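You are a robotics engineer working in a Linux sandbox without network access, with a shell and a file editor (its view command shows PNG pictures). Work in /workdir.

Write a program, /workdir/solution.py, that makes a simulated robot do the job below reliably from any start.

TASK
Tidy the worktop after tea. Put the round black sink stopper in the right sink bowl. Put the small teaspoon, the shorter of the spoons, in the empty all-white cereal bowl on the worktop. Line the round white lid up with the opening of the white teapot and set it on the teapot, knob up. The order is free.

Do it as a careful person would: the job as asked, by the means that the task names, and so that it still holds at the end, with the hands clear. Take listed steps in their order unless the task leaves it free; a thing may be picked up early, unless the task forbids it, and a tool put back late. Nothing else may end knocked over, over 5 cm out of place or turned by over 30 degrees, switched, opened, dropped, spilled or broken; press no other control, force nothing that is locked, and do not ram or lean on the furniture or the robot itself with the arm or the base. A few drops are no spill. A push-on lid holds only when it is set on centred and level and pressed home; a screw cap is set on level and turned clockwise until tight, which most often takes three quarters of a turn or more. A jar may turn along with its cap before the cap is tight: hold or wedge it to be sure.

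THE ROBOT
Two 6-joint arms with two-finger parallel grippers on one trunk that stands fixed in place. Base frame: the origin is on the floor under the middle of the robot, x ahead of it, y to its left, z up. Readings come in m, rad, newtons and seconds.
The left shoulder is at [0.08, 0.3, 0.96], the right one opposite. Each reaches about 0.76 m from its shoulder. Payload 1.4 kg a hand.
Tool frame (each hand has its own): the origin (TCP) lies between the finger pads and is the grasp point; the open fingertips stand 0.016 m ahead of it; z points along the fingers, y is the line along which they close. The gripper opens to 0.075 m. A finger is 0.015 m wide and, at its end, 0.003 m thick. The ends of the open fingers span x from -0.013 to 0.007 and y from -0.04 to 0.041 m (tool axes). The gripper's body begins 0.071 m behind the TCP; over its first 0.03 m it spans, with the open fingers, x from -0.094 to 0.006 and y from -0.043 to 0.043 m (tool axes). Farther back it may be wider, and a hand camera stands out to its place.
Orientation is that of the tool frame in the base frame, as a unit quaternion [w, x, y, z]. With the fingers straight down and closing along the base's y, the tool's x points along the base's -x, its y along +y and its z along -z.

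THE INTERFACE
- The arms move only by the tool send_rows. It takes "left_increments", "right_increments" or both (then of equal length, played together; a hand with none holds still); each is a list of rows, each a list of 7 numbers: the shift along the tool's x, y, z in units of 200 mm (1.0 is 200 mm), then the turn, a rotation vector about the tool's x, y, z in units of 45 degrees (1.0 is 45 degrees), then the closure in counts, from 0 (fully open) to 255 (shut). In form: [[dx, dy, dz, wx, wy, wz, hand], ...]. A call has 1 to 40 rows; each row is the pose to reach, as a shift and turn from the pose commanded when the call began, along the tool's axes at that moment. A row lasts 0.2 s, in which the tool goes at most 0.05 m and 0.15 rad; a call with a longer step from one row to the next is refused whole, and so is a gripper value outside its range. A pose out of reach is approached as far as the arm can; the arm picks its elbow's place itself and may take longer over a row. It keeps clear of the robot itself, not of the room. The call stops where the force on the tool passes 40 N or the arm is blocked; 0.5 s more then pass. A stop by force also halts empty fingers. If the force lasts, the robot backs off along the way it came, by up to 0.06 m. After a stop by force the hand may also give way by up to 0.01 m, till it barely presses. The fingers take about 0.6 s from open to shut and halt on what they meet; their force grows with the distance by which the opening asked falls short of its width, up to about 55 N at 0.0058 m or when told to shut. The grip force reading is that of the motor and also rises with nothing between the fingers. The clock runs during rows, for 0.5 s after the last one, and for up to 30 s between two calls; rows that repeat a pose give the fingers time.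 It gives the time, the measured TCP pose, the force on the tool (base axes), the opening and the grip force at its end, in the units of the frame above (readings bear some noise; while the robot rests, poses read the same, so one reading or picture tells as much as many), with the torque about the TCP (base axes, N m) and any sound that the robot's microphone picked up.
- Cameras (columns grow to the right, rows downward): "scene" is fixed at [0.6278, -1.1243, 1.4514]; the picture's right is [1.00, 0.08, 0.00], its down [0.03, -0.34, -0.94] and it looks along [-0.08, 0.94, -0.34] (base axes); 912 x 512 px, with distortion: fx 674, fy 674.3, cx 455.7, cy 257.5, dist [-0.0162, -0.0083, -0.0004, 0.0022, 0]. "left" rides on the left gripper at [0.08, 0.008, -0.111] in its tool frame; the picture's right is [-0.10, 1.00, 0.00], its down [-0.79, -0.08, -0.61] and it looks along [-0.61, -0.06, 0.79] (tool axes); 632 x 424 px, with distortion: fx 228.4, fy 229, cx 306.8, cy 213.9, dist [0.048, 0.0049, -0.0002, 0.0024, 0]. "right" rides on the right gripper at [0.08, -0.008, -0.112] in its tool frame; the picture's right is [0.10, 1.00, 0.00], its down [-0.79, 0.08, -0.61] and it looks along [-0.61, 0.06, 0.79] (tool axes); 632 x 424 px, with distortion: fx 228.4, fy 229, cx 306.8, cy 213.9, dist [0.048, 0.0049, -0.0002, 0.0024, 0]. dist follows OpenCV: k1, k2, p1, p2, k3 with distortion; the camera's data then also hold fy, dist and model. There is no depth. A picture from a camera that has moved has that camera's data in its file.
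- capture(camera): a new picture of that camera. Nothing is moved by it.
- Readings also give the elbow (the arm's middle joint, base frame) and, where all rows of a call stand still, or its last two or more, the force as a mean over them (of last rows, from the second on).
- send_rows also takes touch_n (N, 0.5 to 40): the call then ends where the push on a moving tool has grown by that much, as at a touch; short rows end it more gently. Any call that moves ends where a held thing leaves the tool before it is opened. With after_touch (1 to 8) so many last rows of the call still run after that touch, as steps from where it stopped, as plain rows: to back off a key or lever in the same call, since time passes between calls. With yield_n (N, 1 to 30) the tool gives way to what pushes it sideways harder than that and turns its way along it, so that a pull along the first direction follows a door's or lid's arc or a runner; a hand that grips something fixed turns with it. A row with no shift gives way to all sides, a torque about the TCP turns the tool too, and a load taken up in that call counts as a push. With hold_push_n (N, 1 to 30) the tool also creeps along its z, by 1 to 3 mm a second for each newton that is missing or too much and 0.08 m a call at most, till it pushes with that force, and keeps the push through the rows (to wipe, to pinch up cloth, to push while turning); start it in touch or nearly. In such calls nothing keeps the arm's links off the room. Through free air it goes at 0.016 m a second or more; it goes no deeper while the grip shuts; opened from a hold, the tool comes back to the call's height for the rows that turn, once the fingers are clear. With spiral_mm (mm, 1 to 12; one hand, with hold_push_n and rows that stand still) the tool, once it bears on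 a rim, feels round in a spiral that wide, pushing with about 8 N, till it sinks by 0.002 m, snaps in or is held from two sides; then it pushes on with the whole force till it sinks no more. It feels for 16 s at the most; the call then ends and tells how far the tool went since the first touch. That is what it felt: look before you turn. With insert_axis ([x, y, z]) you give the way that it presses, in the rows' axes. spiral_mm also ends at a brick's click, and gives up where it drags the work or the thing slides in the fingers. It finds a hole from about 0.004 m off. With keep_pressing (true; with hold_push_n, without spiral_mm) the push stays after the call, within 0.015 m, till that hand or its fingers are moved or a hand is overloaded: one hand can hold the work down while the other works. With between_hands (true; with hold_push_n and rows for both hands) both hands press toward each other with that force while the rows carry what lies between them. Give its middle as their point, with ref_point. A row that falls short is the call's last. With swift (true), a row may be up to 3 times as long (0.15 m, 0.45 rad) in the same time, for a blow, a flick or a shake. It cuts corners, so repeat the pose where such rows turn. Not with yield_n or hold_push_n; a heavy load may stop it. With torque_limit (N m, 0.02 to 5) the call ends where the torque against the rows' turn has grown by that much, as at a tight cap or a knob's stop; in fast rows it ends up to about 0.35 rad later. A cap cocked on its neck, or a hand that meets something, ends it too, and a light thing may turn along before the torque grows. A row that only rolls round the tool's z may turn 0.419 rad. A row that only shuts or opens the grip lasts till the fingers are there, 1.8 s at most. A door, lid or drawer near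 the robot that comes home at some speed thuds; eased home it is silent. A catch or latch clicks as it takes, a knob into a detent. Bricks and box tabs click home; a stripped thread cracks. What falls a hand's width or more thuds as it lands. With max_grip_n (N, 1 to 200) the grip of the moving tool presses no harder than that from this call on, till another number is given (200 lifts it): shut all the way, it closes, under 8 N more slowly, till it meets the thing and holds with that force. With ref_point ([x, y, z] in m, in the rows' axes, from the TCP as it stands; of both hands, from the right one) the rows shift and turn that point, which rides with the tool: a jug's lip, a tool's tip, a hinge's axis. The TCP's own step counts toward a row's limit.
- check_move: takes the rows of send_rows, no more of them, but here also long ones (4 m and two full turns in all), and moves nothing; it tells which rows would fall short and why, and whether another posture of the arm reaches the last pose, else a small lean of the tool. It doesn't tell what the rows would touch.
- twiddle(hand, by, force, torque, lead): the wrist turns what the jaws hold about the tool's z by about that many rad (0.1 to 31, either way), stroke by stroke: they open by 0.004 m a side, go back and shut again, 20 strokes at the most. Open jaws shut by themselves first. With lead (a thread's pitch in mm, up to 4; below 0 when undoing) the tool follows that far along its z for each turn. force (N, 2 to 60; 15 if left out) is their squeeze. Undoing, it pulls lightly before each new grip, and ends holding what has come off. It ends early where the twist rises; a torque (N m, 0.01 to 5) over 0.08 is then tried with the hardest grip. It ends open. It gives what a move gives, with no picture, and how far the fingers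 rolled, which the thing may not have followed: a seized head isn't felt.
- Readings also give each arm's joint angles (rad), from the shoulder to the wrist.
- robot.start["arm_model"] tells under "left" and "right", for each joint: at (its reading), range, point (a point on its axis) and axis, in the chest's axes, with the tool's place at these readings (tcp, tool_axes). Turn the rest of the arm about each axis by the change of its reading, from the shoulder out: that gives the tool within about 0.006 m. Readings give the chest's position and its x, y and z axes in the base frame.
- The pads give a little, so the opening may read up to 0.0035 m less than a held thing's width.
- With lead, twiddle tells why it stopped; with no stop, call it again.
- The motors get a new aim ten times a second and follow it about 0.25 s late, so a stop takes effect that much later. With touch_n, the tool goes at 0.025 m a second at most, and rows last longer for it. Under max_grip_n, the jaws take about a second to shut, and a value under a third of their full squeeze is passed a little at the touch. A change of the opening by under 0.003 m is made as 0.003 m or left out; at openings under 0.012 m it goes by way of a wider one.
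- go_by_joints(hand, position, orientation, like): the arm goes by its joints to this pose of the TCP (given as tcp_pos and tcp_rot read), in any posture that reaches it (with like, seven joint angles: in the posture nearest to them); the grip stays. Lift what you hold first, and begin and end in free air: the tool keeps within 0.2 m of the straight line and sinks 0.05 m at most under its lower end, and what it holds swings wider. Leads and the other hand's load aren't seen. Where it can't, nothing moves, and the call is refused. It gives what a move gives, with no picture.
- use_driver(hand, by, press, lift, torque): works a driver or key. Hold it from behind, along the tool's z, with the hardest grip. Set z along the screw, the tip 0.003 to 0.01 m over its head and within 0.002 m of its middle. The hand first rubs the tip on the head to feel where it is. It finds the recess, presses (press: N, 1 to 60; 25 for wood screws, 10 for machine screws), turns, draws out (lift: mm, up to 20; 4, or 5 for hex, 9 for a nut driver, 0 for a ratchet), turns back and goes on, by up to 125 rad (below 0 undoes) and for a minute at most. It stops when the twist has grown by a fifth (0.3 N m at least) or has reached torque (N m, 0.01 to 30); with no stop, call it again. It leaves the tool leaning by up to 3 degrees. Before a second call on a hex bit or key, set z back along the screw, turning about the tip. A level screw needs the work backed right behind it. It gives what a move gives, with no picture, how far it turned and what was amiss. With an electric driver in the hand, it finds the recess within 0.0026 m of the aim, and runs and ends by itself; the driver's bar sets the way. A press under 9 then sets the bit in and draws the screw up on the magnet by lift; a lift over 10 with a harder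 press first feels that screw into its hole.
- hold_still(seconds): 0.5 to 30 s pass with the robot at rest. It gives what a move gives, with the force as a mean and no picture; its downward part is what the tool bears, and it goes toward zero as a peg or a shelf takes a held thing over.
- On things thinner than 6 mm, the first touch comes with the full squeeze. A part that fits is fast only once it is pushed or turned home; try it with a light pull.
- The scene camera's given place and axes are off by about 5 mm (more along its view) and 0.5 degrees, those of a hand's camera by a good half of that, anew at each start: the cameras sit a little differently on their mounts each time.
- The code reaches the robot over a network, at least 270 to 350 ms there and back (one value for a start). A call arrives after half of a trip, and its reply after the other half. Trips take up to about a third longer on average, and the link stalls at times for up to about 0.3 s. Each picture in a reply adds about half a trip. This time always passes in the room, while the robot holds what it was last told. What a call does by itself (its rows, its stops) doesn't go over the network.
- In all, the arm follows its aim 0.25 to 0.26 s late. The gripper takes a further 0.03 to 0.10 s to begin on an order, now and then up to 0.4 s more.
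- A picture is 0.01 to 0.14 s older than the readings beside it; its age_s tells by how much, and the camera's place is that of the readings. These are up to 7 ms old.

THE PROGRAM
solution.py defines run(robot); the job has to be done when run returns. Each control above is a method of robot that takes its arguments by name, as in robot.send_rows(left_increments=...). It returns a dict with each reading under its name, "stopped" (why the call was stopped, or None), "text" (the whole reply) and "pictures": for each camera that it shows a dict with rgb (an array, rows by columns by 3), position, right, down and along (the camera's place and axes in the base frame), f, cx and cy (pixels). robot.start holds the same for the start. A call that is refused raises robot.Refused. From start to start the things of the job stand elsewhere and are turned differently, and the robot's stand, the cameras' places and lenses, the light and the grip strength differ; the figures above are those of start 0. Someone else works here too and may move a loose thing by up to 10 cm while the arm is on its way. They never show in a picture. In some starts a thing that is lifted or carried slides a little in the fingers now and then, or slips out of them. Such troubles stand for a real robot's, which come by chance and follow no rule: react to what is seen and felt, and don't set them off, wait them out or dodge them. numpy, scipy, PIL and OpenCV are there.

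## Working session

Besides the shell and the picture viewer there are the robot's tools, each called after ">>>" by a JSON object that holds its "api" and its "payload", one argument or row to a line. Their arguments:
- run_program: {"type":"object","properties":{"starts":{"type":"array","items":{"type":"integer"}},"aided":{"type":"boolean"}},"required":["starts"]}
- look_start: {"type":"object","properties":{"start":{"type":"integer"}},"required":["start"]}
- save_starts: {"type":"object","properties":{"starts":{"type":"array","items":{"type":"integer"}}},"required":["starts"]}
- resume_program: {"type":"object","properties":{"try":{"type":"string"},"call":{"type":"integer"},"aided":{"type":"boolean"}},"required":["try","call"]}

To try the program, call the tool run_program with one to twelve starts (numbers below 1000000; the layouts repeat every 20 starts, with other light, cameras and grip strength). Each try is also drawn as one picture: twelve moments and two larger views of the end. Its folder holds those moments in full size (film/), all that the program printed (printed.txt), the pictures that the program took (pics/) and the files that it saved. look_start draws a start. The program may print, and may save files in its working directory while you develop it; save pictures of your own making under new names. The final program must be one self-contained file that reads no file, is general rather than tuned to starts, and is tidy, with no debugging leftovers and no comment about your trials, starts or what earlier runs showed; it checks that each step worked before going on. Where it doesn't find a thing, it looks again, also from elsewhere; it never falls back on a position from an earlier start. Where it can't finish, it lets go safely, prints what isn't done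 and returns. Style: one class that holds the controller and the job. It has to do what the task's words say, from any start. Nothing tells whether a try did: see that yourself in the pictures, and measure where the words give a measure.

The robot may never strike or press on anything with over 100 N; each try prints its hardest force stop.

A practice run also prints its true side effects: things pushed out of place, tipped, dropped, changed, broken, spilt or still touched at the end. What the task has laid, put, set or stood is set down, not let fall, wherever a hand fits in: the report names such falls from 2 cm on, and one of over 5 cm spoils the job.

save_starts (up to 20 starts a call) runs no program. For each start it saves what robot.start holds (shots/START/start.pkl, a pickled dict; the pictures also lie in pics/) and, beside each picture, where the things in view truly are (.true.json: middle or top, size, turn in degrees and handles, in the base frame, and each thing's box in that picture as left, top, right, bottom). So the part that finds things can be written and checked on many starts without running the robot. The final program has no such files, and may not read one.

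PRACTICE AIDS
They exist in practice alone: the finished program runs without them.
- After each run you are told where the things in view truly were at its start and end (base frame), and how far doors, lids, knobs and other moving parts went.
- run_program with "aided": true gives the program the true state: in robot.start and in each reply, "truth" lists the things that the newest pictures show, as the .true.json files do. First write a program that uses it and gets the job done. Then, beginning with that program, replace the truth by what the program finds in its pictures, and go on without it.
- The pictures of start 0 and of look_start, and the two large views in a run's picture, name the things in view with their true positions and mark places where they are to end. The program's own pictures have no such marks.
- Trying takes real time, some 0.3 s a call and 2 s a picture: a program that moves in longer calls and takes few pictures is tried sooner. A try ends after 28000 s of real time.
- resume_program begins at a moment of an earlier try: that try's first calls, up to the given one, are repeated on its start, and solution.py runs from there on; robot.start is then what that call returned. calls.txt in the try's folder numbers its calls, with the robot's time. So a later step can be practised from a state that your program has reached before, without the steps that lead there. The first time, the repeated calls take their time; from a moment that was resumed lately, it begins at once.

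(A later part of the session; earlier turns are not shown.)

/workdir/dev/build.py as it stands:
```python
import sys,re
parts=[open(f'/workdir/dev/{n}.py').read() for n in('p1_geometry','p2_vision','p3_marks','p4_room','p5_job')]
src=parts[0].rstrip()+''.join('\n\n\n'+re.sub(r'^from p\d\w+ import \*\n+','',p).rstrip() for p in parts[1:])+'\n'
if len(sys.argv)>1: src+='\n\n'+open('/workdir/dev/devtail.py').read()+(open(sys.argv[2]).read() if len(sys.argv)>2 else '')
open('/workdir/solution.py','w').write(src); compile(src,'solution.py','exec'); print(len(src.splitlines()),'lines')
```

View /workdir/dev/m.png

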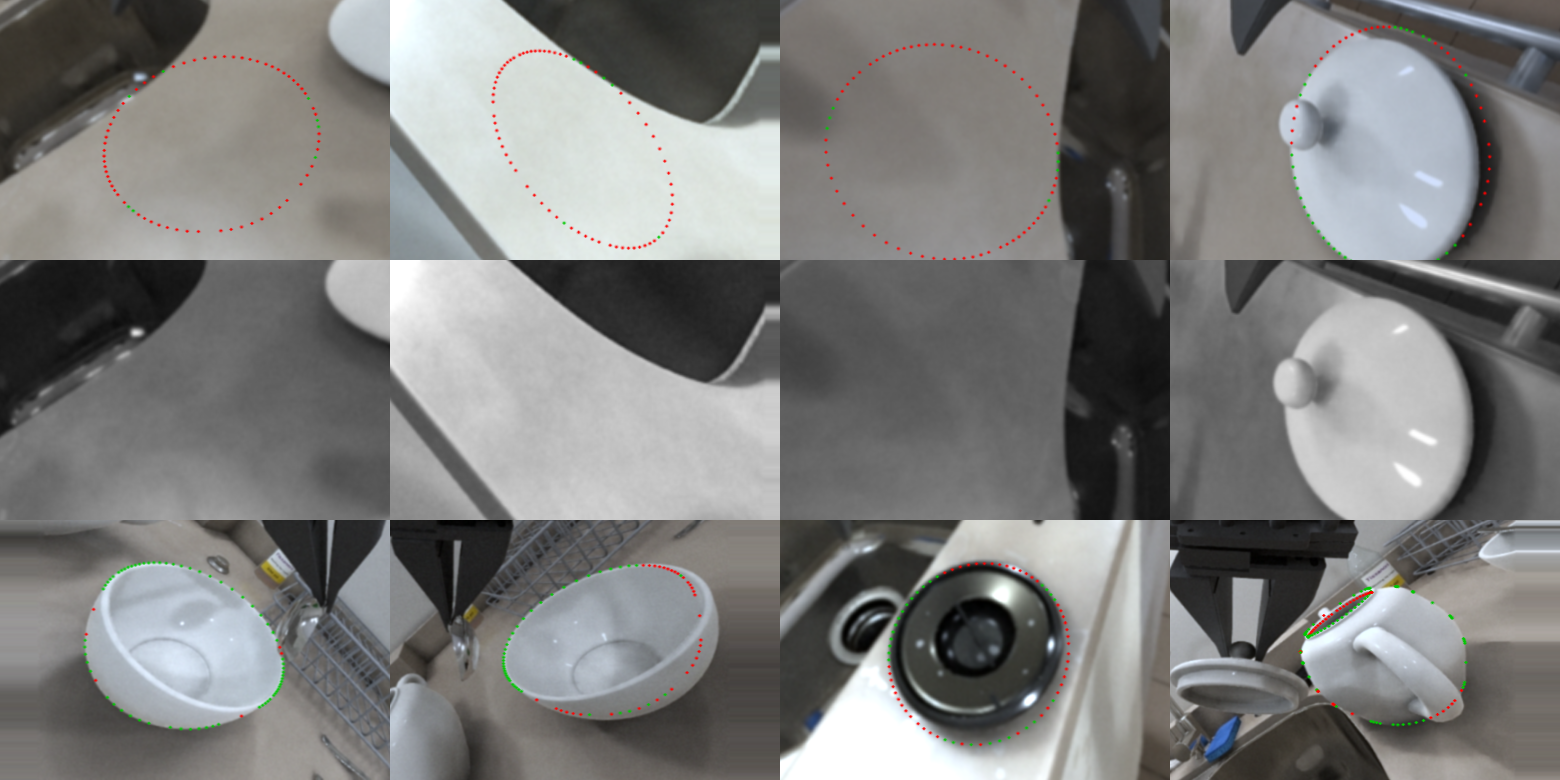

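```bash
cd /workdir/dev; wc -l p*.py devtail.py build.py; cat p1_geometry.py p2_vision.py
```

```text
  136 p1_geometry.py
  254 p2_vision.py
   70 p3_marks.py
  119 p4_room.py
  588 p5_job.py
   12 plot.py
   81 prof.py
   56 prof2.py
   66 devtail.py
    5 build.py
 1387 total
"""Tidy the worktop after tea: stopper into the right sink bowl, teaspoon into the cereal bowl, lid onto the teapot.

Things are found in the hand cameras by their known shapes. The same sightings calibrate the arms' joint
offsets. Every grasp is chosen by searching for poses that are in reach and clear of the room.
Units are metres and radians; places are in the base frame unless they are said to be in the tool frame.
"""
from types import SimpleNamespace as Record

import cv2
import numpy as np
from scipy.optimize import least_squares
from scipy.sparse.csgraph import dijkstra
from scipy.spatial.transform import Rotation

UP = np.array([0.0, 0.0, 1.0])
OPEN = 0.075

# The arm: turret, upper arm, forearm, wrist and tool, each in its own frame; and the joint ranges that are used.
LINKS = np.array([[.02, 0, 0], [0, 0, .264], [-.06, 0, .245], [0, 0, .074], [.044, 0, .1664]])
LOWEST = np.array([-1.5, -0.9, 0.55, -1.48, 0.15, -2.0])
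HIGHEST = np.array([1.5, 1.9, 2.8, 1.48, 2.99, 2.0])
# Rows of balls that wrap the arm: link, first centre and radius, last centre and radius, number of balls.
ARM_HULL = [(1, [0, 0, 0, .05], [0, 0, -.2, .04], 5), (2, [0, 0, 0, .034], [0, 0, -.24, .034], 9),
            (3, [0, 0, -.04, .034], [-.06, 0, 0, .036], 3), (4, [-.044, 0, -.11, .032], [-.044, 0, -.17, .032], 3),
            (4, [-.01, -.028, -.087, .019], [-.01, .028, -.087, .019], 3),
            (4, [-.078, -.028, -.087, .019], [-.078, .028, -.087, .019], 3),
            (4, [.01, 0, -.119, .01], [.06, 0, -.119, .01], 4), (4, [.086, -.008, -.119, .016], [.086, .008, -.119, .016], 2)]
FINGER_HULL = [(4, [.001, .002, .01, .005], [-.006, .016, -.06, .015], 6), (4, [-.012, .002, 0, .006], [-.082, .012, -.06, .014], 6)]
# A finger's outline as its camera sees it, and the corners that hide the view, in the tool frame with y from the pad.
FINGER_OUTLINE = np.array([[-.044, .0015, -.03], [-.019, .0002, 0], [-.006, .0003, .016], [.0052, .0003, .016],
                           [.0052, .003, .016], [.006, .0045, .005], [.006, .0061, -.006], [.006, .0105, -.02], [.006, .0192, -.04]])
FINGER_ROOT = np.array([[.006, 0, -.07], [.006, .026, -.052], [.006, .02, -.07], [-.095, 0, -.055], [-.095, .02, -.06]])
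PALM = np.array([[x, y, z] for x in (-.095, .009) for y in (-.046, .046) for z in (-.066, -.11)])
# Joint angles of the right arm for the first look round and for waiting; the left arm mirrors them.
SURVEY = np.array([[.3, -.3, 1.45, 1.35, 1.57, 0], [-.15, .4, 1.15, 1.35, .66, 1.7],
                   [.45, .25, 1.1, 1.25, 1.57, 0], [.85, .35, 1.25, 1.3, 2.45, -1.65]])
PARKED = np.array([-.35, -.35, 1.75, 1.35, 1.57, 0])

# The kitchen: heights, and places measured from the middle of the right sink bowl.
TOP, SINK_FLOOR = 0.91, 0.686
FRONT_EDGE = -0.295
FIXTURES = np.array([[[-.2, -1.5, 0], [.5, -.745, 1.02]], [[.1, -1.5, 0], [.6, -.5, 1.04]],
                     [[.18, -1.5, 0], [.6, 1, .95]], [[.22, -1.5, 0], [.6, 1, 1.3]], [[.03, .09, 1.1], [.3, .25, 1.35]]])

# Turned things as (radius, height) profiles.
PROFILES = {
    "stopper": np.array([[.034, 0], [.0435, .0135], [.0437, .0162], [.043, .017]]),
    "lid": np.array([[.036, 0], [.0425, .0085], [.0427, .0105], [.0422, .0112], [.0343, .0154], [.0255, .0195], [.0117, .0228]]),
    "bowl": np.array([[.026, 0], [.04, .0112], [.0542, .021], [.0662, .0378], [.0716, .0534], [.0747, .0659], [.0745, .068]]),
    "teapot": np.array([[.0426, .0005], [.0504, .0088], [.0599, .0255], [.0673, .041], [.0708, .0606], [.0682, .0775],
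                        [.0635, .0943], [.0579, .1055], [.0478, .1112], [.0435, .1164], [.0413, .1188]])}


def unit(vectors):
    return vectors / (np.linalg.norm(vectors, axis=-1, keepdims=True) + 1e-12)


def level(angle):
    return np.stack([np.cos(angle), np.sin(angle), np.zeros_like(angle)], -1)


def grid(*axes):
    """Every combination of the given values, one to a row."""
    return np.stack(np.meshgrid(*axes, indexing="ij"), -1).reshape(-1, len(axes))


def about(axis, angle):
    """Rotation matrices about the x, y or z axis (0, 1, 2)."""
    i, j = (axis + 1) % 3, (axis + 2) % 3
    out = np.zeros(np.shape(angle) + (3, 3))
    out[..., axis, axis] = 1
    out[..., i, i] = out[..., j, j] = np.cos(angle)
    out[..., j, i], out[..., i, j] = np.sin(angle), -np.sin(angle)
    return out


def attitude(heading, tilt, lean=0.0):
    """The tool pointing down, tilted up toward the heading and leant sideways."""
    return about(2, heading) @ about(0, lean) @ about(1, np.pi - tilt)


def mirrored(arm, joints):
    return joints if arm.name == "right" else joints * [-1, 1, 1, 1, -1, -1] + [0, 0, 0, 0, np.pi, 0]


def link_frames(arm, joints):
    """Far end and orientation of each link."""
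    q = np.moveaxis(joints, -1, 0)
    turret = about(2, q[0])
    rots = [turret] + [turret @ about(1, pitch) for pitch in np.cumsum(q[1:4], 0)]
    rots.append(rots[-1] @ about(0, q[4] - np.pi / 2) @ about(2, q[5]))
    return arm.base + np.cumsum([rot @ link for rot, link in zip(rots, LINKS)], 0), rots


def tool_pose(arm, joints):
    ends, rots = link_frames(arm, joints)
    return ends[-1], rots[-1]


def solve_joints(arm, pos, rot):
    """Joint angles for tool poses, elbow up. Out of reach, the elbow comes out straight and so under its range."""
    hub = pos - rot @ LINKS[4] - arm.base
    swivel = np.arctan2(hub[..., 1], hub[..., 0])
    local = about(2, -swivel) @ rot
    pitch = np.arctan2(local[..., 0, 2], local[..., 2, 2]) % (2 * np.pi)
    _, upper, fore, wrist, _ = LINKS[:, 2] + 1j * LINKS[:, 0]
    span = hub[..., 2] + 1j * (np.hypot(hub[..., 0], hub[..., 1]) - LINKS[0, 0]) - wrist * np.exp(1j * pitch)
    cosine = (abs(span) ** 2 - abs(upper) ** 2 - abs(fore) ** 2) / (2 * abs(upper * fore))
    elbow = np.arccos(np.clip(cosine, -1, 1)) - np.angle(fore)
    shoulder = np.angle(span / (upper + fore * np.exp(1j * elbow)))
    return np.stack([swivel, shoulder, elbow, pitch - shoulder - elbow, np.arccos(np.clip(local[..., 1, 2], -1, 1)),
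                     np.arctan2(local[..., 1, 0], local[..., 1, 1])], -1)


def slack(arm, joints):
    """How far the joints are inside their ranges; below zero a pose is out of reach."""
    return np.minimum(joints - arm.offsets - LOWEST, HIGHEST - joints + arm.offsets).min(-1)


def project(view, points):
    seen = (points - view.pos) @ view.axes.T
    depth = np.maximum(seen[..., 2], 1e-3)
    x, y = np.clip(seen[..., 0] / depth, -3, 3), np.clip(seen[..., 1] / depth, -3, 3)
    k1, k2, p1, p2, k3 = view.dist
    r = x * x + y * y
    stretch = 1 + r * (k1 + r * (k2 + r * k3))
    return np.stack([view.fx * (x * stretch + 2 * p1 * x * y + p2 * (r + 2 * x * x)) + view.cx,
                     view.fy * (y * stretch + p1 * (r + 2 * y * y) + 2 * p2 * x * y) + view.cy], -1)


def sample(image, pixels):
    """The image's values at any array of pixel places; zero outside it."""
    flat = pixels.reshape(-1, 2).astype(np.float32)
    padded = np.concatenate([flat, np.zeros((-len(flat) % 1024, 2), np.float32)]).reshape(-1, 1024, 2)
    values = cv2.remap(image, padded, None, cv2.INTER_LINEAR, borderMode=cv2.BORDER_CONSTANT)
    return values.reshape(-1, *image.shape[2:])[:len(flat)].reshape(*pixels.shape[:-1], *image.shape[2:])
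from p1_geometry import *

# The worktop's cut-out round the right sink bowl, from its middle.
CUT_OUT = np.pad([[-.186, .2], [-.186, .12], [-.186, .04], [-.1854, -.03], [-.1835, -.072], [-.177, -.112], [-.164, -.1395],
                  [-.144, -.1625], [-.12, -.1755], [-.075, -.183], [.005, -.185], [.075, -.179], [.1145, -.172], [.144, -.158],
                  [.168, -.133], [.182, -.102], [.189, -.062], [.19, .023]], ((0, 0), (0, 1)))
# Round edges: radius and height of a ring, how far the edge lies outside that ring, on which side it is darker,
# and from which angle to which it shows, counted from the camera's side. They are the stopper's dish, the teapot's
# mouth from above and its rim from the side, the lid from below, and the seam under the lid on the teapot.
ARCS = {"dish": np.array([[.0213, .0123, 0, -1, -3.05, 3.05], [.0379, .016, 0, 1, -3.05, 3.05]]),
        "mouth": np.array([[.0416, .1162, -.0027, -1, -3.05, 3.05]]),
        "rim": np.array([[.0416, .1162, -.0027, -1, -1.5, 1.5], [.0408, .1162, .0027, 1, 1.2, 5.08]]),
        "underside": np.array([[.0351, .0015, -.0014, -1, -1.5, 1.5], [.0351, .0015, .0014, -1, 1.2, 5.08],
                               [.0412, .0076, .0015, -1, .6, 1.8], [.0412, .0076, .0015, -1, -1.8, -.6]]),
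        "seam": np.array([[.0412, .0095, .0015, 1, -1.6, 1.6]])}
DARK = ("stopper", "sink", "worktop", "fingers", "underside", "dish")
UPRIGHT = np.eye(3)


def place_camera(view):
    """Work out where the camera truly stood from the motors' angles and the arm's calibration."""
    arm = view.arm
    view.tcp, view.tool = tool_pose(arm, view.motors + arm.offsets)
    view.pos = view.tcp + view.tool @ (view.seat + arm.mount[:3])
    view.axes = view.facing @ cv2.Rodrigues(arm.mount[3:])[0] @ view.tool.T


def both_fingers(points, opening):
    one = points + [0, opening / 2, 0]
    return [one, one * [1, -1, 1]]


def make_view(arm, picture, pose, opening):
    """A hand camera's picture with its place on the tool, as a grey image and as one that sets white off from beige."""
    pos, rot = pose
    rgb = cv2.GaussianBlur(picture["rgb"].astype(np.float32), (0, 0), 0.7)
    balanced = rgb / np.median(rgb[:len(rgb) // 2], axis=(0, 1))
    view = Record(arm=arm, motors=solve_joints(arm, pos, rot), opening=opening, rgb=balanced,
                  white=2 * balanced[..., 2] + 0.5 * balanced[..., 1] - 1.5 * balanced[..., 0], grey=balanced.mean(-1),
                  seat=(picture["position"] - pos) @ rot, dist=picture["dist"],
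                  facing=np.array([picture["right"], picture["down"], picture["along"]]) @ rot,
                  fx=picture["f"], fy=picture["fy"], cx=picture["cx"], cy=picture["cy"])
    place_camera(view)
    return view


def open_part(view, bodies=()):
    """A mask of what the gripper and the given bodies leave in sight."""
    mask = np.pad(np.ones(np.subtract(view.grey.shape, 6), np.float32), 3)
    gripper = both_fingers(np.vstack([FINGER_OUTLINE, FINGER_ROOT]), view.opening) + [PALM]
    for points in [view.tcp + part @ view.tool.T for part in gripper] + list(bodies):
        hull = cv2.convexHull(np.rint(project(view, points)).astype(np.int32))
        cv2.fillConvexPoly(mask, hull, 0)
        cv2.polylines(mask, [hull], True, 0, 6)
    return mask


def along(corners, per_side):
    """Points along a polygonal line, and its direction at each."""
    steps = (np.arange((len(corners) - 1) * per_side) + 0.5) / per_side
    side = steps.astype(int)
    way = corners[side + 1] - corners[side]
    return corners[side] + (steps - side)[:, None] * way, unit(way)


def circle(radius, height, count=24):
    return radius * level((np.arange(count) + 0.5) * 2 * np.pi / count) + height * UP


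def solid(name, place):
    return np.vstack([circle(radius, height) for radius, height in PROFILES[name]]) + place


def silhouette(profile, eye, count):
    """Outline points and outward normals of a convex turned shape, seen from one or many places in its own frame."""
    radius, height = profile.T
    sight = unit(UP * height.mean() - eye)
    across = unit(np.cross(sight, UP + [1e-6, 0, 0]))
    steep = np.abs(sight[..., 2:])
    flat = np.minimum(1, steep + np.ptp(height) / (2 * radius.max()) * np.sqrt(1 - steep ** 2) + 0.03)
    angle = (np.arange(count)[:, None] + 0.5) * 2 * np.pi / count
    normal = out = unit(across * flat * np.cos(angle) + np.cross(across, sight) * np.sin(angle))
    for _ in range(3):
        spoke = normal * [1, 1, 0]
        best = (np.linalg.norm(spoke, axis=-1, keepdims=True) * radius + normal[..., 2:] * height).argmax(-1)[..., None]
        points = unit(spoke) * radius[best] + UP * height[best]
        normal = out - sight * (((points - eye) * out).sum(-1) / ((points - eye) * sight).sum(-1))[..., None]
    return points, unit(normal)


def arcs(table, eye, count):
    """Outline points of rounded rims, seen from one or many places in their own frame, and the way to the darker side."""
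    pieces = [np.linspace(row, row[[0, 1, 2, 3, 5, 4]], int(count * (row[5] - row[4]) / 8)) for row in table]
    radius, height, tube, side, angle, _ = np.vstack(pieces).T[..., None]
    spoke = level(np.arctan2(eye[..., 1], eye[..., 0]) + angle[:, 0])
    core = radius * spoke + height * UP
    outward = unit(np.cross(np.cross(UP, spoke), eye - core))
    outward *= np.sign(eye[..., 2:] - height)
    return core + tube * outward, side * outward


def contour(name, view, place, rot=UPRIGHT, count=72):
    """Points on the edges that a thing shows to the camera, with the way to each edge's darker side."""
    place = place[..., None, :]
    eye = (view.pos - place) @ rot
    if name == "fingers":
        (points, ways), (others, other_ways) = (along(side, 4) for side in both_fingers(FINGER_OUTLINE, view.opening))
        points = np.vstack([points, others])
        darker = unit(np.cross(points - eye, np.vstack([ways, -other_ways])))
    elif name in ("sink", "worktop"):
        lines = [along(CUT_OUT, count // 16), along(np.array([[FRONT_EDGE, -.72, 0], [FRONT_EDGE, .2, 0]]), count)]
        points, ways = lines[0] if name == "sink" else np.concatenate(lines, 1)
        darker = unit(np.cross(eye - points, ways))
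    elif name in ARCS:
        points, darker = arcs(ARCS[name], eye, count)
    else:
        points, darker = silhouette(PROFILES[name], eye, count)
        darker = -darker if name in DARK else darker
        if name == "teapot" and view.pos[2] > TOP + 0.16:
            points, darker = np.concatenate([(points, darker), arcs(ARCS["mouth"], eye, count)], -2)
    back = np.swapaxes(rot, -1, -2)
    return place + points @ back, darker @ back


def brightness(name, view):
    return view.grey if name in DARK else view.white


def contrast(name, view, mask, width, place, rot=UPRIGHT):
    """How well the contour parts bright from dark, -1 to 1 at each point that is in sight; and which those are."""
    points, darker = contour(name, view, place, rot, 32)
    pixels = project(view, np.stack([points - width * darker, points + width * darker]))
    bright, dark = sample(brightness(name, view), pixels)
    seen = sample(mask, pixels).min(0) > 0.99
    return seen * np.tanh((bright - dark) / (0.06 * (abs(bright) + abs(dark)) + 0.02)), seen


def find_edges(name, view, mask, reach, place, rot):
    """The nearest clear edge across each contour point: its pixel, the way across it, whether found, whether in sight."""
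    points, darker = contour(name, view, place, rot)
    pixels = project(view, points)
    tangent = unit(project(view, points + 1e-3 * unit(np.cross(darker, points - view.pos))) - pixels)
    across = tangent[:, ::-1] * [1, -1]
    across *= np.sign(((project(view, points + 1e-3 * darker) - pixels) * across).sum(-1))[:, None]
    steps = np.arange(-reach - 1, reach + 1.01, 0.25)
    line = pixels[:, None] + steps[:, None] * across[:, None]
    values = np.mean([sample(brightness(name, view), line + shift * tangent[:, None]) for shift in (-1, 0, 1)], 0)
    drop = (values[:, :-8] - values[:, 8:]) / (abs(values[:, :-8]) + abs(values[:, 8:]) + 0.2).mean(1, keepdims=True)
    best = (drop / (1 + (steps[4:-4] / (1.5 * reach)) ** 2)).argmax(1)
    rows = np.arange(len(best))
    near = np.clip(best[:, None] + np.arange(-3, 4), 0, drop.shape[1] - 1)
    best = near[rows, drop[rows[:, None], near].argmax(1)]
    seen = (sample(mask, line) > 0.99).all(1)
    found = seen & (drop[rows, best] > 0.01) & (best > 0) & (best < drop.shape[1] - 1)
    return line[rows, best + 4], across, found, seen


def refine(name, view, mask, place, rot=UPRIGHT, reach=6, shift=0.03, turn=0.01):
    """Fit a thing's contour to the picture's edges, letting it shift and turn by about so much."""
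    prior = np.diag(np.repeat([shift, turn], 3) ** -2.0)
    change, blur = np.zeros(6), max(1, 0.0013 * view.fx / np.linalg.norm(place - view.pos)) if name in PROFILES else 1
    for reach in np.geomspace(reach, 2 * blur, 4):
        turned = Rotation.from_rotvec(change[3:]).as_matrix() @ rot
        edges, across, found, seen = find_edges(name, view, mask, reach, place + change[:3], turned)
        weights = found / 0.5 ** 2
        for _ in range(4):
            trials = change + 2e-4 * np.eye(7, 6, -1)
            points = contour(name, view, place + trials[:, :3], Rotation.from_rotvec(trials[:, 3:]).as_matrix() @ rot)[0]
            misses = ((project(view, points) - edges) * across).sum(-1)
            slope = (misses[1:] - misses[0]) / 2e-4
            sureness = (slope * weights) @ slope.T
            step = -np.linalg.solve(sureness + prior, (slope * weights) @ misses[0] + prior @ change)
            change, miss = change + step, misses[0] + step @ slope
            weights = found / 0.5 ** 2 / (1 + (miss / (0.25 * reach)) ** 2)
    place, rot = place + change[:3], Rotation.from_rotvec(change[3:]).as_matrix() @ rot
    parted, tested = contrast(name, view, mask, 0.004 if name in PROFILES or name in ("sink", "worktop") else 0.001, place, rot)
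    quality = (found & (abs(miss) < 0.8 * blur)).sum() / max(seen.sum(), 1) * parted.sum() / max(tested.sum(), 1)
    return Record(name=name, view=view, eye=view.pos, axes=view.axes, place=place, rot=rot, sureness=sureness,
                  seen=seen.mean(), quality=quality, worth=quality * np.sqrt(seen.mean()))


def detect(name, view, mask, places, width, rot=UPRIGHT, turn=0.01):
    """The best fit of a thing among candidate places that lie about a width apart, or None if none is good."""
    if name in PROFILES:
        pixels = project(view, places + rot @ UP * PROFILES[name][:, 1].mean())
        places = places[((pixels > 0) & (pixels < mask.shape[::-1])).all(1)]
    if not len(places):
        return None
    scores = np.concatenate([contrast(name, view, mask, width, part, rot)[0].mean(-1)
                             for part in np.array_split(places, len(places) // 3000 + 1)])
    fits = []
    while len(fits) < 3 and scores.max() > 0.1:
        place = places[scores.argmax()]
        reach = np.clip(1.2 * width * view.fx / np.linalg.norm(place - view.pos), 3, 10)
        fits.append(refine(name, view, mask, place, rot, reach, turn=turn))
        scores[np.linalg.norm(places - place, axis=1) < 3 * width] = -1
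    good = [fit for fit in fits if fit.seen > (0.2 if name == "worktop" else 0.4) and fit.quality > 0.38
            and np.linalg.norm(places - fit.place, axis=1).min() < 0.012 + 2 * width]
    return max(good, key=lambda fit: fit.worth, default=None)


def true_place(fit):
    """Where a fit lies under the present calibration."""
    return fit.view.pos + (fit.place - fit.eye) @ fit.axes.T @ fit.view.axes


def calibrate(arms, sightings):
    """Find the joint offsets and camera mounts with which all sightings of a thing meet, upright on the worktop."""
    keys = list(dict.fromkeys(fit.key for fit in sightings))
    views = list({id(fit.view): fit.view for fit in sightings}.values())
    which = [keys.index(fit.key) for fit in sightings]
    eye, axes, place, rot, sureness = (np.array([vars(fit)[field] for fit in sightings])
                                       for field in ("eye", "axes", "place", "rot", "sureness"))
    spread = 2 * np.linalg.inv(sureness + 4 * np.eye(6)) + np.diag([0, 0, 0, 1, 1, 1]) * 0.006 ** 2
    ray = place - eye
    spread[:, :3, :3] += (0.012 ** 2 * ray[:, :, None] * ray[:, None]
                          + (0.0007 + 0.002 * np.linalg.norm(ray, axis=1))[:, None, None] ** 2 * np.eye(3))
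    weights = np.linalg.inv(np.linalg.cholesky(spread))
    doubt = np.r_[np.radians([1.5, 1.5, 2, 2.5, 2.5, 3]), [0.0015] * 3, np.radians([0.4] * 3)]
    usual = np.array([np.r_[np.zeros(6), arm.finger_shift, np.zeros(3)] for arm in arms])

    def landmarks(values):
        return np.c_[values[24:].reshape(-1, 2) / 100, np.full(len(keys), TOP)]

    def misses(values, softness):
        for arm, own in zip(arms, usual + values[:24].reshape(2, 12) * doubt):
            arm.offsets, arm.mount = own[:6], own[6:]
        for view in views:
            place_camera(view)
        back = axes.transpose(0, 2, 1) @ [fit.view.axes for fit in sightings]
        rays = landmarks(values)[which] - [fit.view.pos for fit in sightings]
        skew = back @ rot.transpose(0, 2, 1)
        errors = np.c_[(back @ rays[..., None])[..., 0] - ray, (skew - skew.transpose(0, 2, 1))[:, [2, 0, 1], [1, 2, 0]] / 2]
        errors = (weights @ errors[..., None])[..., 0]
        size = (errors ** 2).sum(1, keepdims=True) / softness ** 2 + 1e-9
        return np.r_[values[:24], (errors * np.sqrt(np.log1p(size) / size)).ravel()]

    spots = np.array([np.median([true_place(fit) for fit in sightings if fit.key == key], 0) for key in keys])
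    values = np.r_[(([np.r_[arm.offsets, arm.mount] for arm in arms] - usual) / doubt).ravel(), 100 * spots[:, :2].ravel()]
    for softness in (8, 2.5):
        values = least_squares(misses, values, method="lm", xtol=1e-4, ftol=1e-4, args=(softness,)).x
    misses(values, softness)
    return dict(zip(keys, landmarks(values)))


def find_mount(arm, views):
    """How far the camera sits from its given place, going by where it sees its own fingers."""
    shifts = grid(*[np.arange(-0.009, 0.0091, 0.001)] * 3)
    whole = np.ones_like(views[0].grey)
    scores = sum(contrast("fingers", view, whole, 0.001, view.tcp + shifts @ view.tool.T, view.tool)[0].sum(-1) for view in views)
    fits = [refine("fingers", view, whole, view.tcp + view.tool @ shifts[scores.argmax()], view.tool, 2.5, 0.003, 1e-5) for view in views]
    weights = [fit.rot.T @ fit.sureness[:3, :3] @ fit.rot * fit.quality ** 4 + np.eye(3) for fit in fits]
    arm.finger_shift = np.linalg.solve(sum(weights), sum(w @ ((fit.view.tcp - fit.place) @ fit.rot) for w, fit in zip(weights, fits)))
    arm.mount = np.r_[arm.finger_shift, np.zeros(3)]
```

```bash
cd /workdir/dev; cat p3_marks.py p4_room.py
```

```text
from p2_vision import *

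# The teaspoon from its handle's end to its head's tip: distance from its middle, half width, height.
SPOON = np.array([[-.066, .003, .002], [-.055, .003, .002], [-.043, .003, .003], [-.03, .002, .004], [-.018, .002, .007],
                  [-.006, .002, .01], [.006, .002, .012], [.018, .002, .012],
                  [.03, .007, .01], [.039, .011, .009], [.048, .012, .009], [.057, .01, .009], [.065, .005, .009]])
YAWS = np.radians(np.arange(0, 360, 6))


def busyness(view):
    """From 0 on the smooth worktop to 1 on edges and glints."""
    shade = np.log(view.grey + 0.1)
    slope = cv2.GaussianBlur(np.hypot(cv2.Sobel(shade, -1, 1, 0), cv2.Sobel(shade, -1, 0, 1)), (0, 0), 0.8) ** 2
    return slope / (slope + 9 * np.median(slope) + 0.01)


def spoon_match(views, masks, places, rots):
    """How much busier the pictures are on the spoon than beside it and beyond its ends, at each of the given poses."""
    inner = np.stack([SPOON * [1, side, 1] for side in (-1, 0, 1)], 1)
    outer = np.stack([(SPOON + [0, gap, 0]) * [1, side, 1] for side, gap in ((-1, .012), (1, .012))], 1)
    ends = np.array([[-.082, 0, .002], [-.09, 0, .002], [.082, 0, .009], [.09, 0, .009]])
    points = places[:, None] + np.vstack([inner.reshape(-1, 3), outer.reshape(-1, 3), ends]) @ rots.transpose(0, 2, 1)
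    total, weight = 0, 0.5
    for view, mask in zip(views, masks):
        busy, seen = np.moveaxis(sample(np.dstack([busyness(view), mask]), project(view, points)), -1, 0)
        seen = seen * (0.4 / np.linalg.norm(places - view.pos, axis=1, keepdims=True)) ** 3
        total, weight = total + busy * seen, weight + seen
    busy, unseen = total / weight, 0.5 / weight
    on = busy[:, :39].reshape(-1, 13, 3).mean(-1) + 0.3 * unseen[:, :39].reshape(-1, 13, 3).mean(-1)
    beside = (busy + 0.3 * unseen)[:, 39:]
    ridge = on - beside[:, :26].reshape(-1, 13, 2).mean(-1)
    handle, head = ridge[:, :8].mean(-1), ridge[:, 8:].mean(-1)
    return (handle + head + np.minimum(handle, head)) / 3 - 0.2 * beside[:, 26:].mean(-1)


def detect_spoon(views, masks, places):
    """The teaspoon's best pose on the worktop, from candidate places about 8 mm apart."""
    def match(poses):
        return spoon_match(views, masks, np.c_[poses[:, :2], np.full(len(poses), TOP)], about(2, poses[:, 2]))

    middles = places + 0.009 * UP
    busy = np.max([sample(cv2.dilate(busyness(view), np.ones((5, 5))) * mask, project(view, middles)) for view, mask in zip(views, masks)], 0)
    places = places[np.argsort(-busy)[:1200]]
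    poses = np.c_[np.repeat(places[:, :2], len(YAWS) // 2, 0), np.tile(YAWS[::2], len(places))]
    scores = np.concatenate([match(part) for part in np.array_split(poses, len(poses) // 4000 + 1)])
    poses = poses[np.argsort(-scores)[:40]]
    for size in (1, 1, 0.5, 0.5, 0.25, 0.25):
        trials = poses[:, None] + size * grid(*[[-1, 0, 1]] * 3) * [0.004, 0.004, 0.08]
        scores = match(trials.reshape(-1, 3)).reshape(len(poses), -1)
        poses = trials[np.arange(len(poses)), scores.argmax(1)]
    x, y, yaw = poses[scores.max(1).argmax()]
    return Record(place=np.array([x, y, TOP]), rot=about(2, yaw), quality=scores.max())


def direction(name, fits):
    """How a thing is turned, give or take half a turn: by the stopper's fin, or by the teapot's spout and handle."""
    rots, scores = about(2, YAWS[:30]).transpose(0, 2, 1)[:, None], 0
    for fit in fits if name in ("stopper", "teapot") else []:
        view, place = fit.view, true_place(fit)
        if name == "stopper":
            patch = grid(np.arange(-.014, .0141, .002), np.arange(-.006, .0061, .001), [.013]).reshape(15, 13, 3)
            shade = np.log(sample(view.grey, project(view, place + patch @ rots)) + 0.05)
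            score = abs(np.diff(shade, axis=2).mean(1)).mean(1)
        else:
            line = np.array([[.085, 0, .05], [.1, 0, .07], [.11, 0, .085], [.12, 0, .1], [.095, 0, .09], [.115, 0, .065]])
            patch = np.vstack([line, line * [-1, 1, 1]])[:, None] + np.outer([0, -1, 1], [0, .028, 0])
            white = sample(view.white, project(view, place + patch @ rots))
            score = np.tanh((white[..., :1] - white[..., 1:]).min(-1) / 0.2).mean(1)
        scores = scores + score * unit(view.pos - place)[2] ** 3 / np.linalg.norm(view.pos - place) ** 2
    return about(2, YAWS[np.argmax(scores)])
from p3_marks import *

# Things as rings round upright axes: distance along the thing, height, radius of the ring and of its tube.
BODIES = {
    "stopper": np.array([[0, .009, .036, .008], [0, .008, .02, .008], [0, .008, 0, .008]]),
    "lid": np.array([[0, .008, .035, .008], [0, .011, .02, .011], [0, .012, 0, .012], [0, .032, 0, .009]]),
    "bowl": np.array([[0, height + .002, .98 * radius, .003] for radius, height in [(0, 0), (.013, 0), *PROFILES["bowl"][:-1]]]),
    "teapot": np.array([[0, .058, .022, .05], [0, .092, .034, .028]] + [[side * reach, height, 0, size] for side in (-1, 1)
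                       for reach, height, size in ((.085, .045, .025), (.105, .075, .022), (.122, .103, .014))]),
    "spoon": np.array([[a, height, 0, width + .002] for a, width, height in SPOON[::2]])}
# Where the fingers take each thing: how far along it, the height of the lowest fingertip corner, how far from the
# TCP, the opening to come with, and the widths that show a good hold. Then the tool's attitudes to try, as heading,
# tilt and lean in degrees, the best tilt, and how much it costs to be askew, off that tilt and leaning.
GRIPS = {
    "stopper": Record(ahead=0, height=.003, depth=.016, opening=.024, widths=(.0007, .006), tilt=10, costs=(4, .5, 4),
                      attitudes=grid([-15, 0, 15, 165, 180, 195], np.arange(-15, 36, 10), [-12, 0, 12])),
    "spoon": Record(ahead=-.003, height=-.001, depth=.008, opening=.026, widths=(.0007, .008), tilt=15, costs=(3, .5, 40),
                    attitudes=grid([-24, -12, 0, 12, 24, 156, 168, 180, 192, 204], np.arange(-25, 66, 10), [-20, -10, -5, 0, 5, 10, 20])),
    "lid": Record(ahead=0, height=.026, depth=.006, opening=.05, widths=(.014, .022), tilt=82, costs=(0, 12, 0),
                  attitudes=grid(np.arange(0, 360, 10), [10, 25, 40, 55, 66, 74, 78, 82, 86, 90, 94], [0]))}
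LID_SEAT = 0.11


def rings(name, place, rot):
    """A thing's rings as middle, radius and tube radius."""
    body = BODIES[name]
    return np.c_[place + (body[:, :2] @ rot.T[::2]), body[:, 2:]]


def balls_of(name, place, rot):
    """A thing as balls: centre and radius."""
    around = np.vstack([circle(radius, height, 10 if radius else 1) + [ahead, 0, 0] for ahead, height, radius, _ in BODIES[name]])
    return np.c_[place + around @ rot.T, np.repeat(BODIES[name][:, 3], np.where(BODIES[name][:, 2] > 0, 10, 1))]


def hull(arm, joints, opening, load=None):
    """Balls that wrap the arm and what it holds: their centres for each set of joint angles, and their radii."""
    ends, rots = link_frames(arm, joints)
    rows = [(link, np.linspace(first, last, count)) for link, first, last, count in ARM_HULL]
    rows += [(link, (np.linspace(first, last, count) + [0, opening / 2, 0, 0]) * [1, side, 1, 1])
             for link, first, last, count in FINGER_HULL for side in (-1, 1)]
    rows += [(4, balls_of(load.name, load.place, load.rot))] if load else []
    centres = [ends[link][..., None, :] + balls[:, :3] @ np.swapaxes(rots[link], -1, -2) for link, balls in rows]
    return np.concatenate(centres, -2), np.concatenate([balls[:, 3] for _, balls in rows])


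def box_distance(points, low, high):
    beyond = np.maximum(low - points, points - high)
    return np.linalg.norm(np.maximum(beyond, 0), axis=-1) + np.minimum(beyond.max(-1), 0)


def room_distance(points, sink):
    """How far points are from the worktop, the sink's walls and floor, and the fixtures."""
    points = points - sink * [1, 1, 0]
    height = points[..., 2]
    inside = 0.1 - box_distance(points[..., :2], [-.086, -.085], [.09, .073]) - 0.24 * np.maximum(TOP - height, 0)
    basin = np.minimum(np.hypot(inside, np.maximum(height - TOP, 0)), height - SINK_FLOOR)
    distance = np.where(inside > 0, basin, box_distance(points, [FRONT_EDGE, -2, 0], [1, 2, TOP]))
    return np.min([distance] + [box_distance(points, low, high) for low, high in FIXTURES], 0)


def ring_distance(points, obstacles):
    distance = np.ones(points.shape[:-1])
    for x, y, z, radius, tube in obstacles:
        distance = np.minimum(distance, np.hypot(np.hypot(points[..., 0] - x, points[..., 1] - y) - radius, points[..., 2] - z) - tube)
    return distance


def grasps(name, thing):
    """Tool poses that take a thing, and how awkward each is."""
    grip = GRIPS[name]
    heading, tilt, lean = np.radians(grip.attitudes).T
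    rot = attitude(heading, tilt, lean)
    pos = np.array([grip.ahead, 0, 0]) - grip.depth * rot[..., 2]
    pos[:, 2] = grip.height - (rot[:, 2] @ grid([-.006, .006], [-.008, .008], [.016]).T).min(-1)
    faults = np.c_[np.sin(heading), tilt - np.radians(grip.tilt), lean]
    return Record(pos=thing.place + pos @ thing.rot.T, rot=thing.rot @ rot, cost=faults ** 2 @ grip.costs)


def held(name, thing, pos, rot):
    """A thing's pose in the frame of a tool that takes it. The pads bring it to their middle, and square a flat grip up."""
    load = Record(name=name, place=(thing.place - pos) @ rot * [1, 0, 1], rot=rot.T @ thing.rot)
    if name != "lid":
        length = unit(load.rot[:, 0] * [1, 0, 1])
        width = np.array([0, np.sign(load.rot[1, 1]), 0])
        load.rot = np.c_[length, width, np.cross(length, width)]
    return load


def flat(thing):
    """The pose in which a thing comes to lie on the worktop below its present one."""
    return Record(place=np.r_[thing.place[:2], TOP], rot=about(2, np.arctan2(thing.rot[1, 0], thing.rot[0, 0])))


def sink_berths(sink):
    """Poses for the stopper on the flat floor of the sink, and the heights above them that the way down passes."""
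    x, y, turn, tilt, lean = grid([-.085, -.07, -.055], [-.04, 0, .04], np.arange(0, 6.2, np.pi / 12), [0, -.13, -.26], [-.13, 0, .13]).T
    lift = 0.034 * np.hypot(tilt, lean)
    return Record(place=sink * [1, 1, 0] + np.c_[x, y, SINK_FLOOR + lift], rot=about(1, tilt) @ about(0, lean) @ about(2, turn),
                  cost=2 * np.hypot(tilt, lean) + 2 * abs(y) + 4 * abs(x + .085), heights=[0, .04])


def bowl_berths(bowl):
    """Poses for the spoon with its head down in the bowl and its handle on the rim."""
    turn, slope, roll = grid(np.arange(0, 6.2, np.pi / 12), np.radians([20, 27, 33, 40]), np.radians([-30, -15, 0, 15, 30])).T
    rot = about(2, turn) @ about(1, slope) @ about(0, roll)
    rim = bowl - 0.072 * level(turn) + 0.072 * UP
    return Record(place=rim + rot[..., 0] * (0.138 * np.cos(slope) - 0.066)[:, None], rot=rot,
                  cost=4 * (slope - np.radians(33)) ** 2 + roll ** 2, heights=[0, .03, .07])


def level_berths(place):
    """Poses for a round thing that is to stand level at a place."""
    turn = np.radians(np.arange(0, 360, 4))
    return Record(place=np.tile(place, (len(turn), 1)), rot=about(2, turn), cost=0 * turn, heights=[0, .016, .032])


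def teapot_berths(teapot):
    return level_berths(teapot + LID_SEAT * UP)
```

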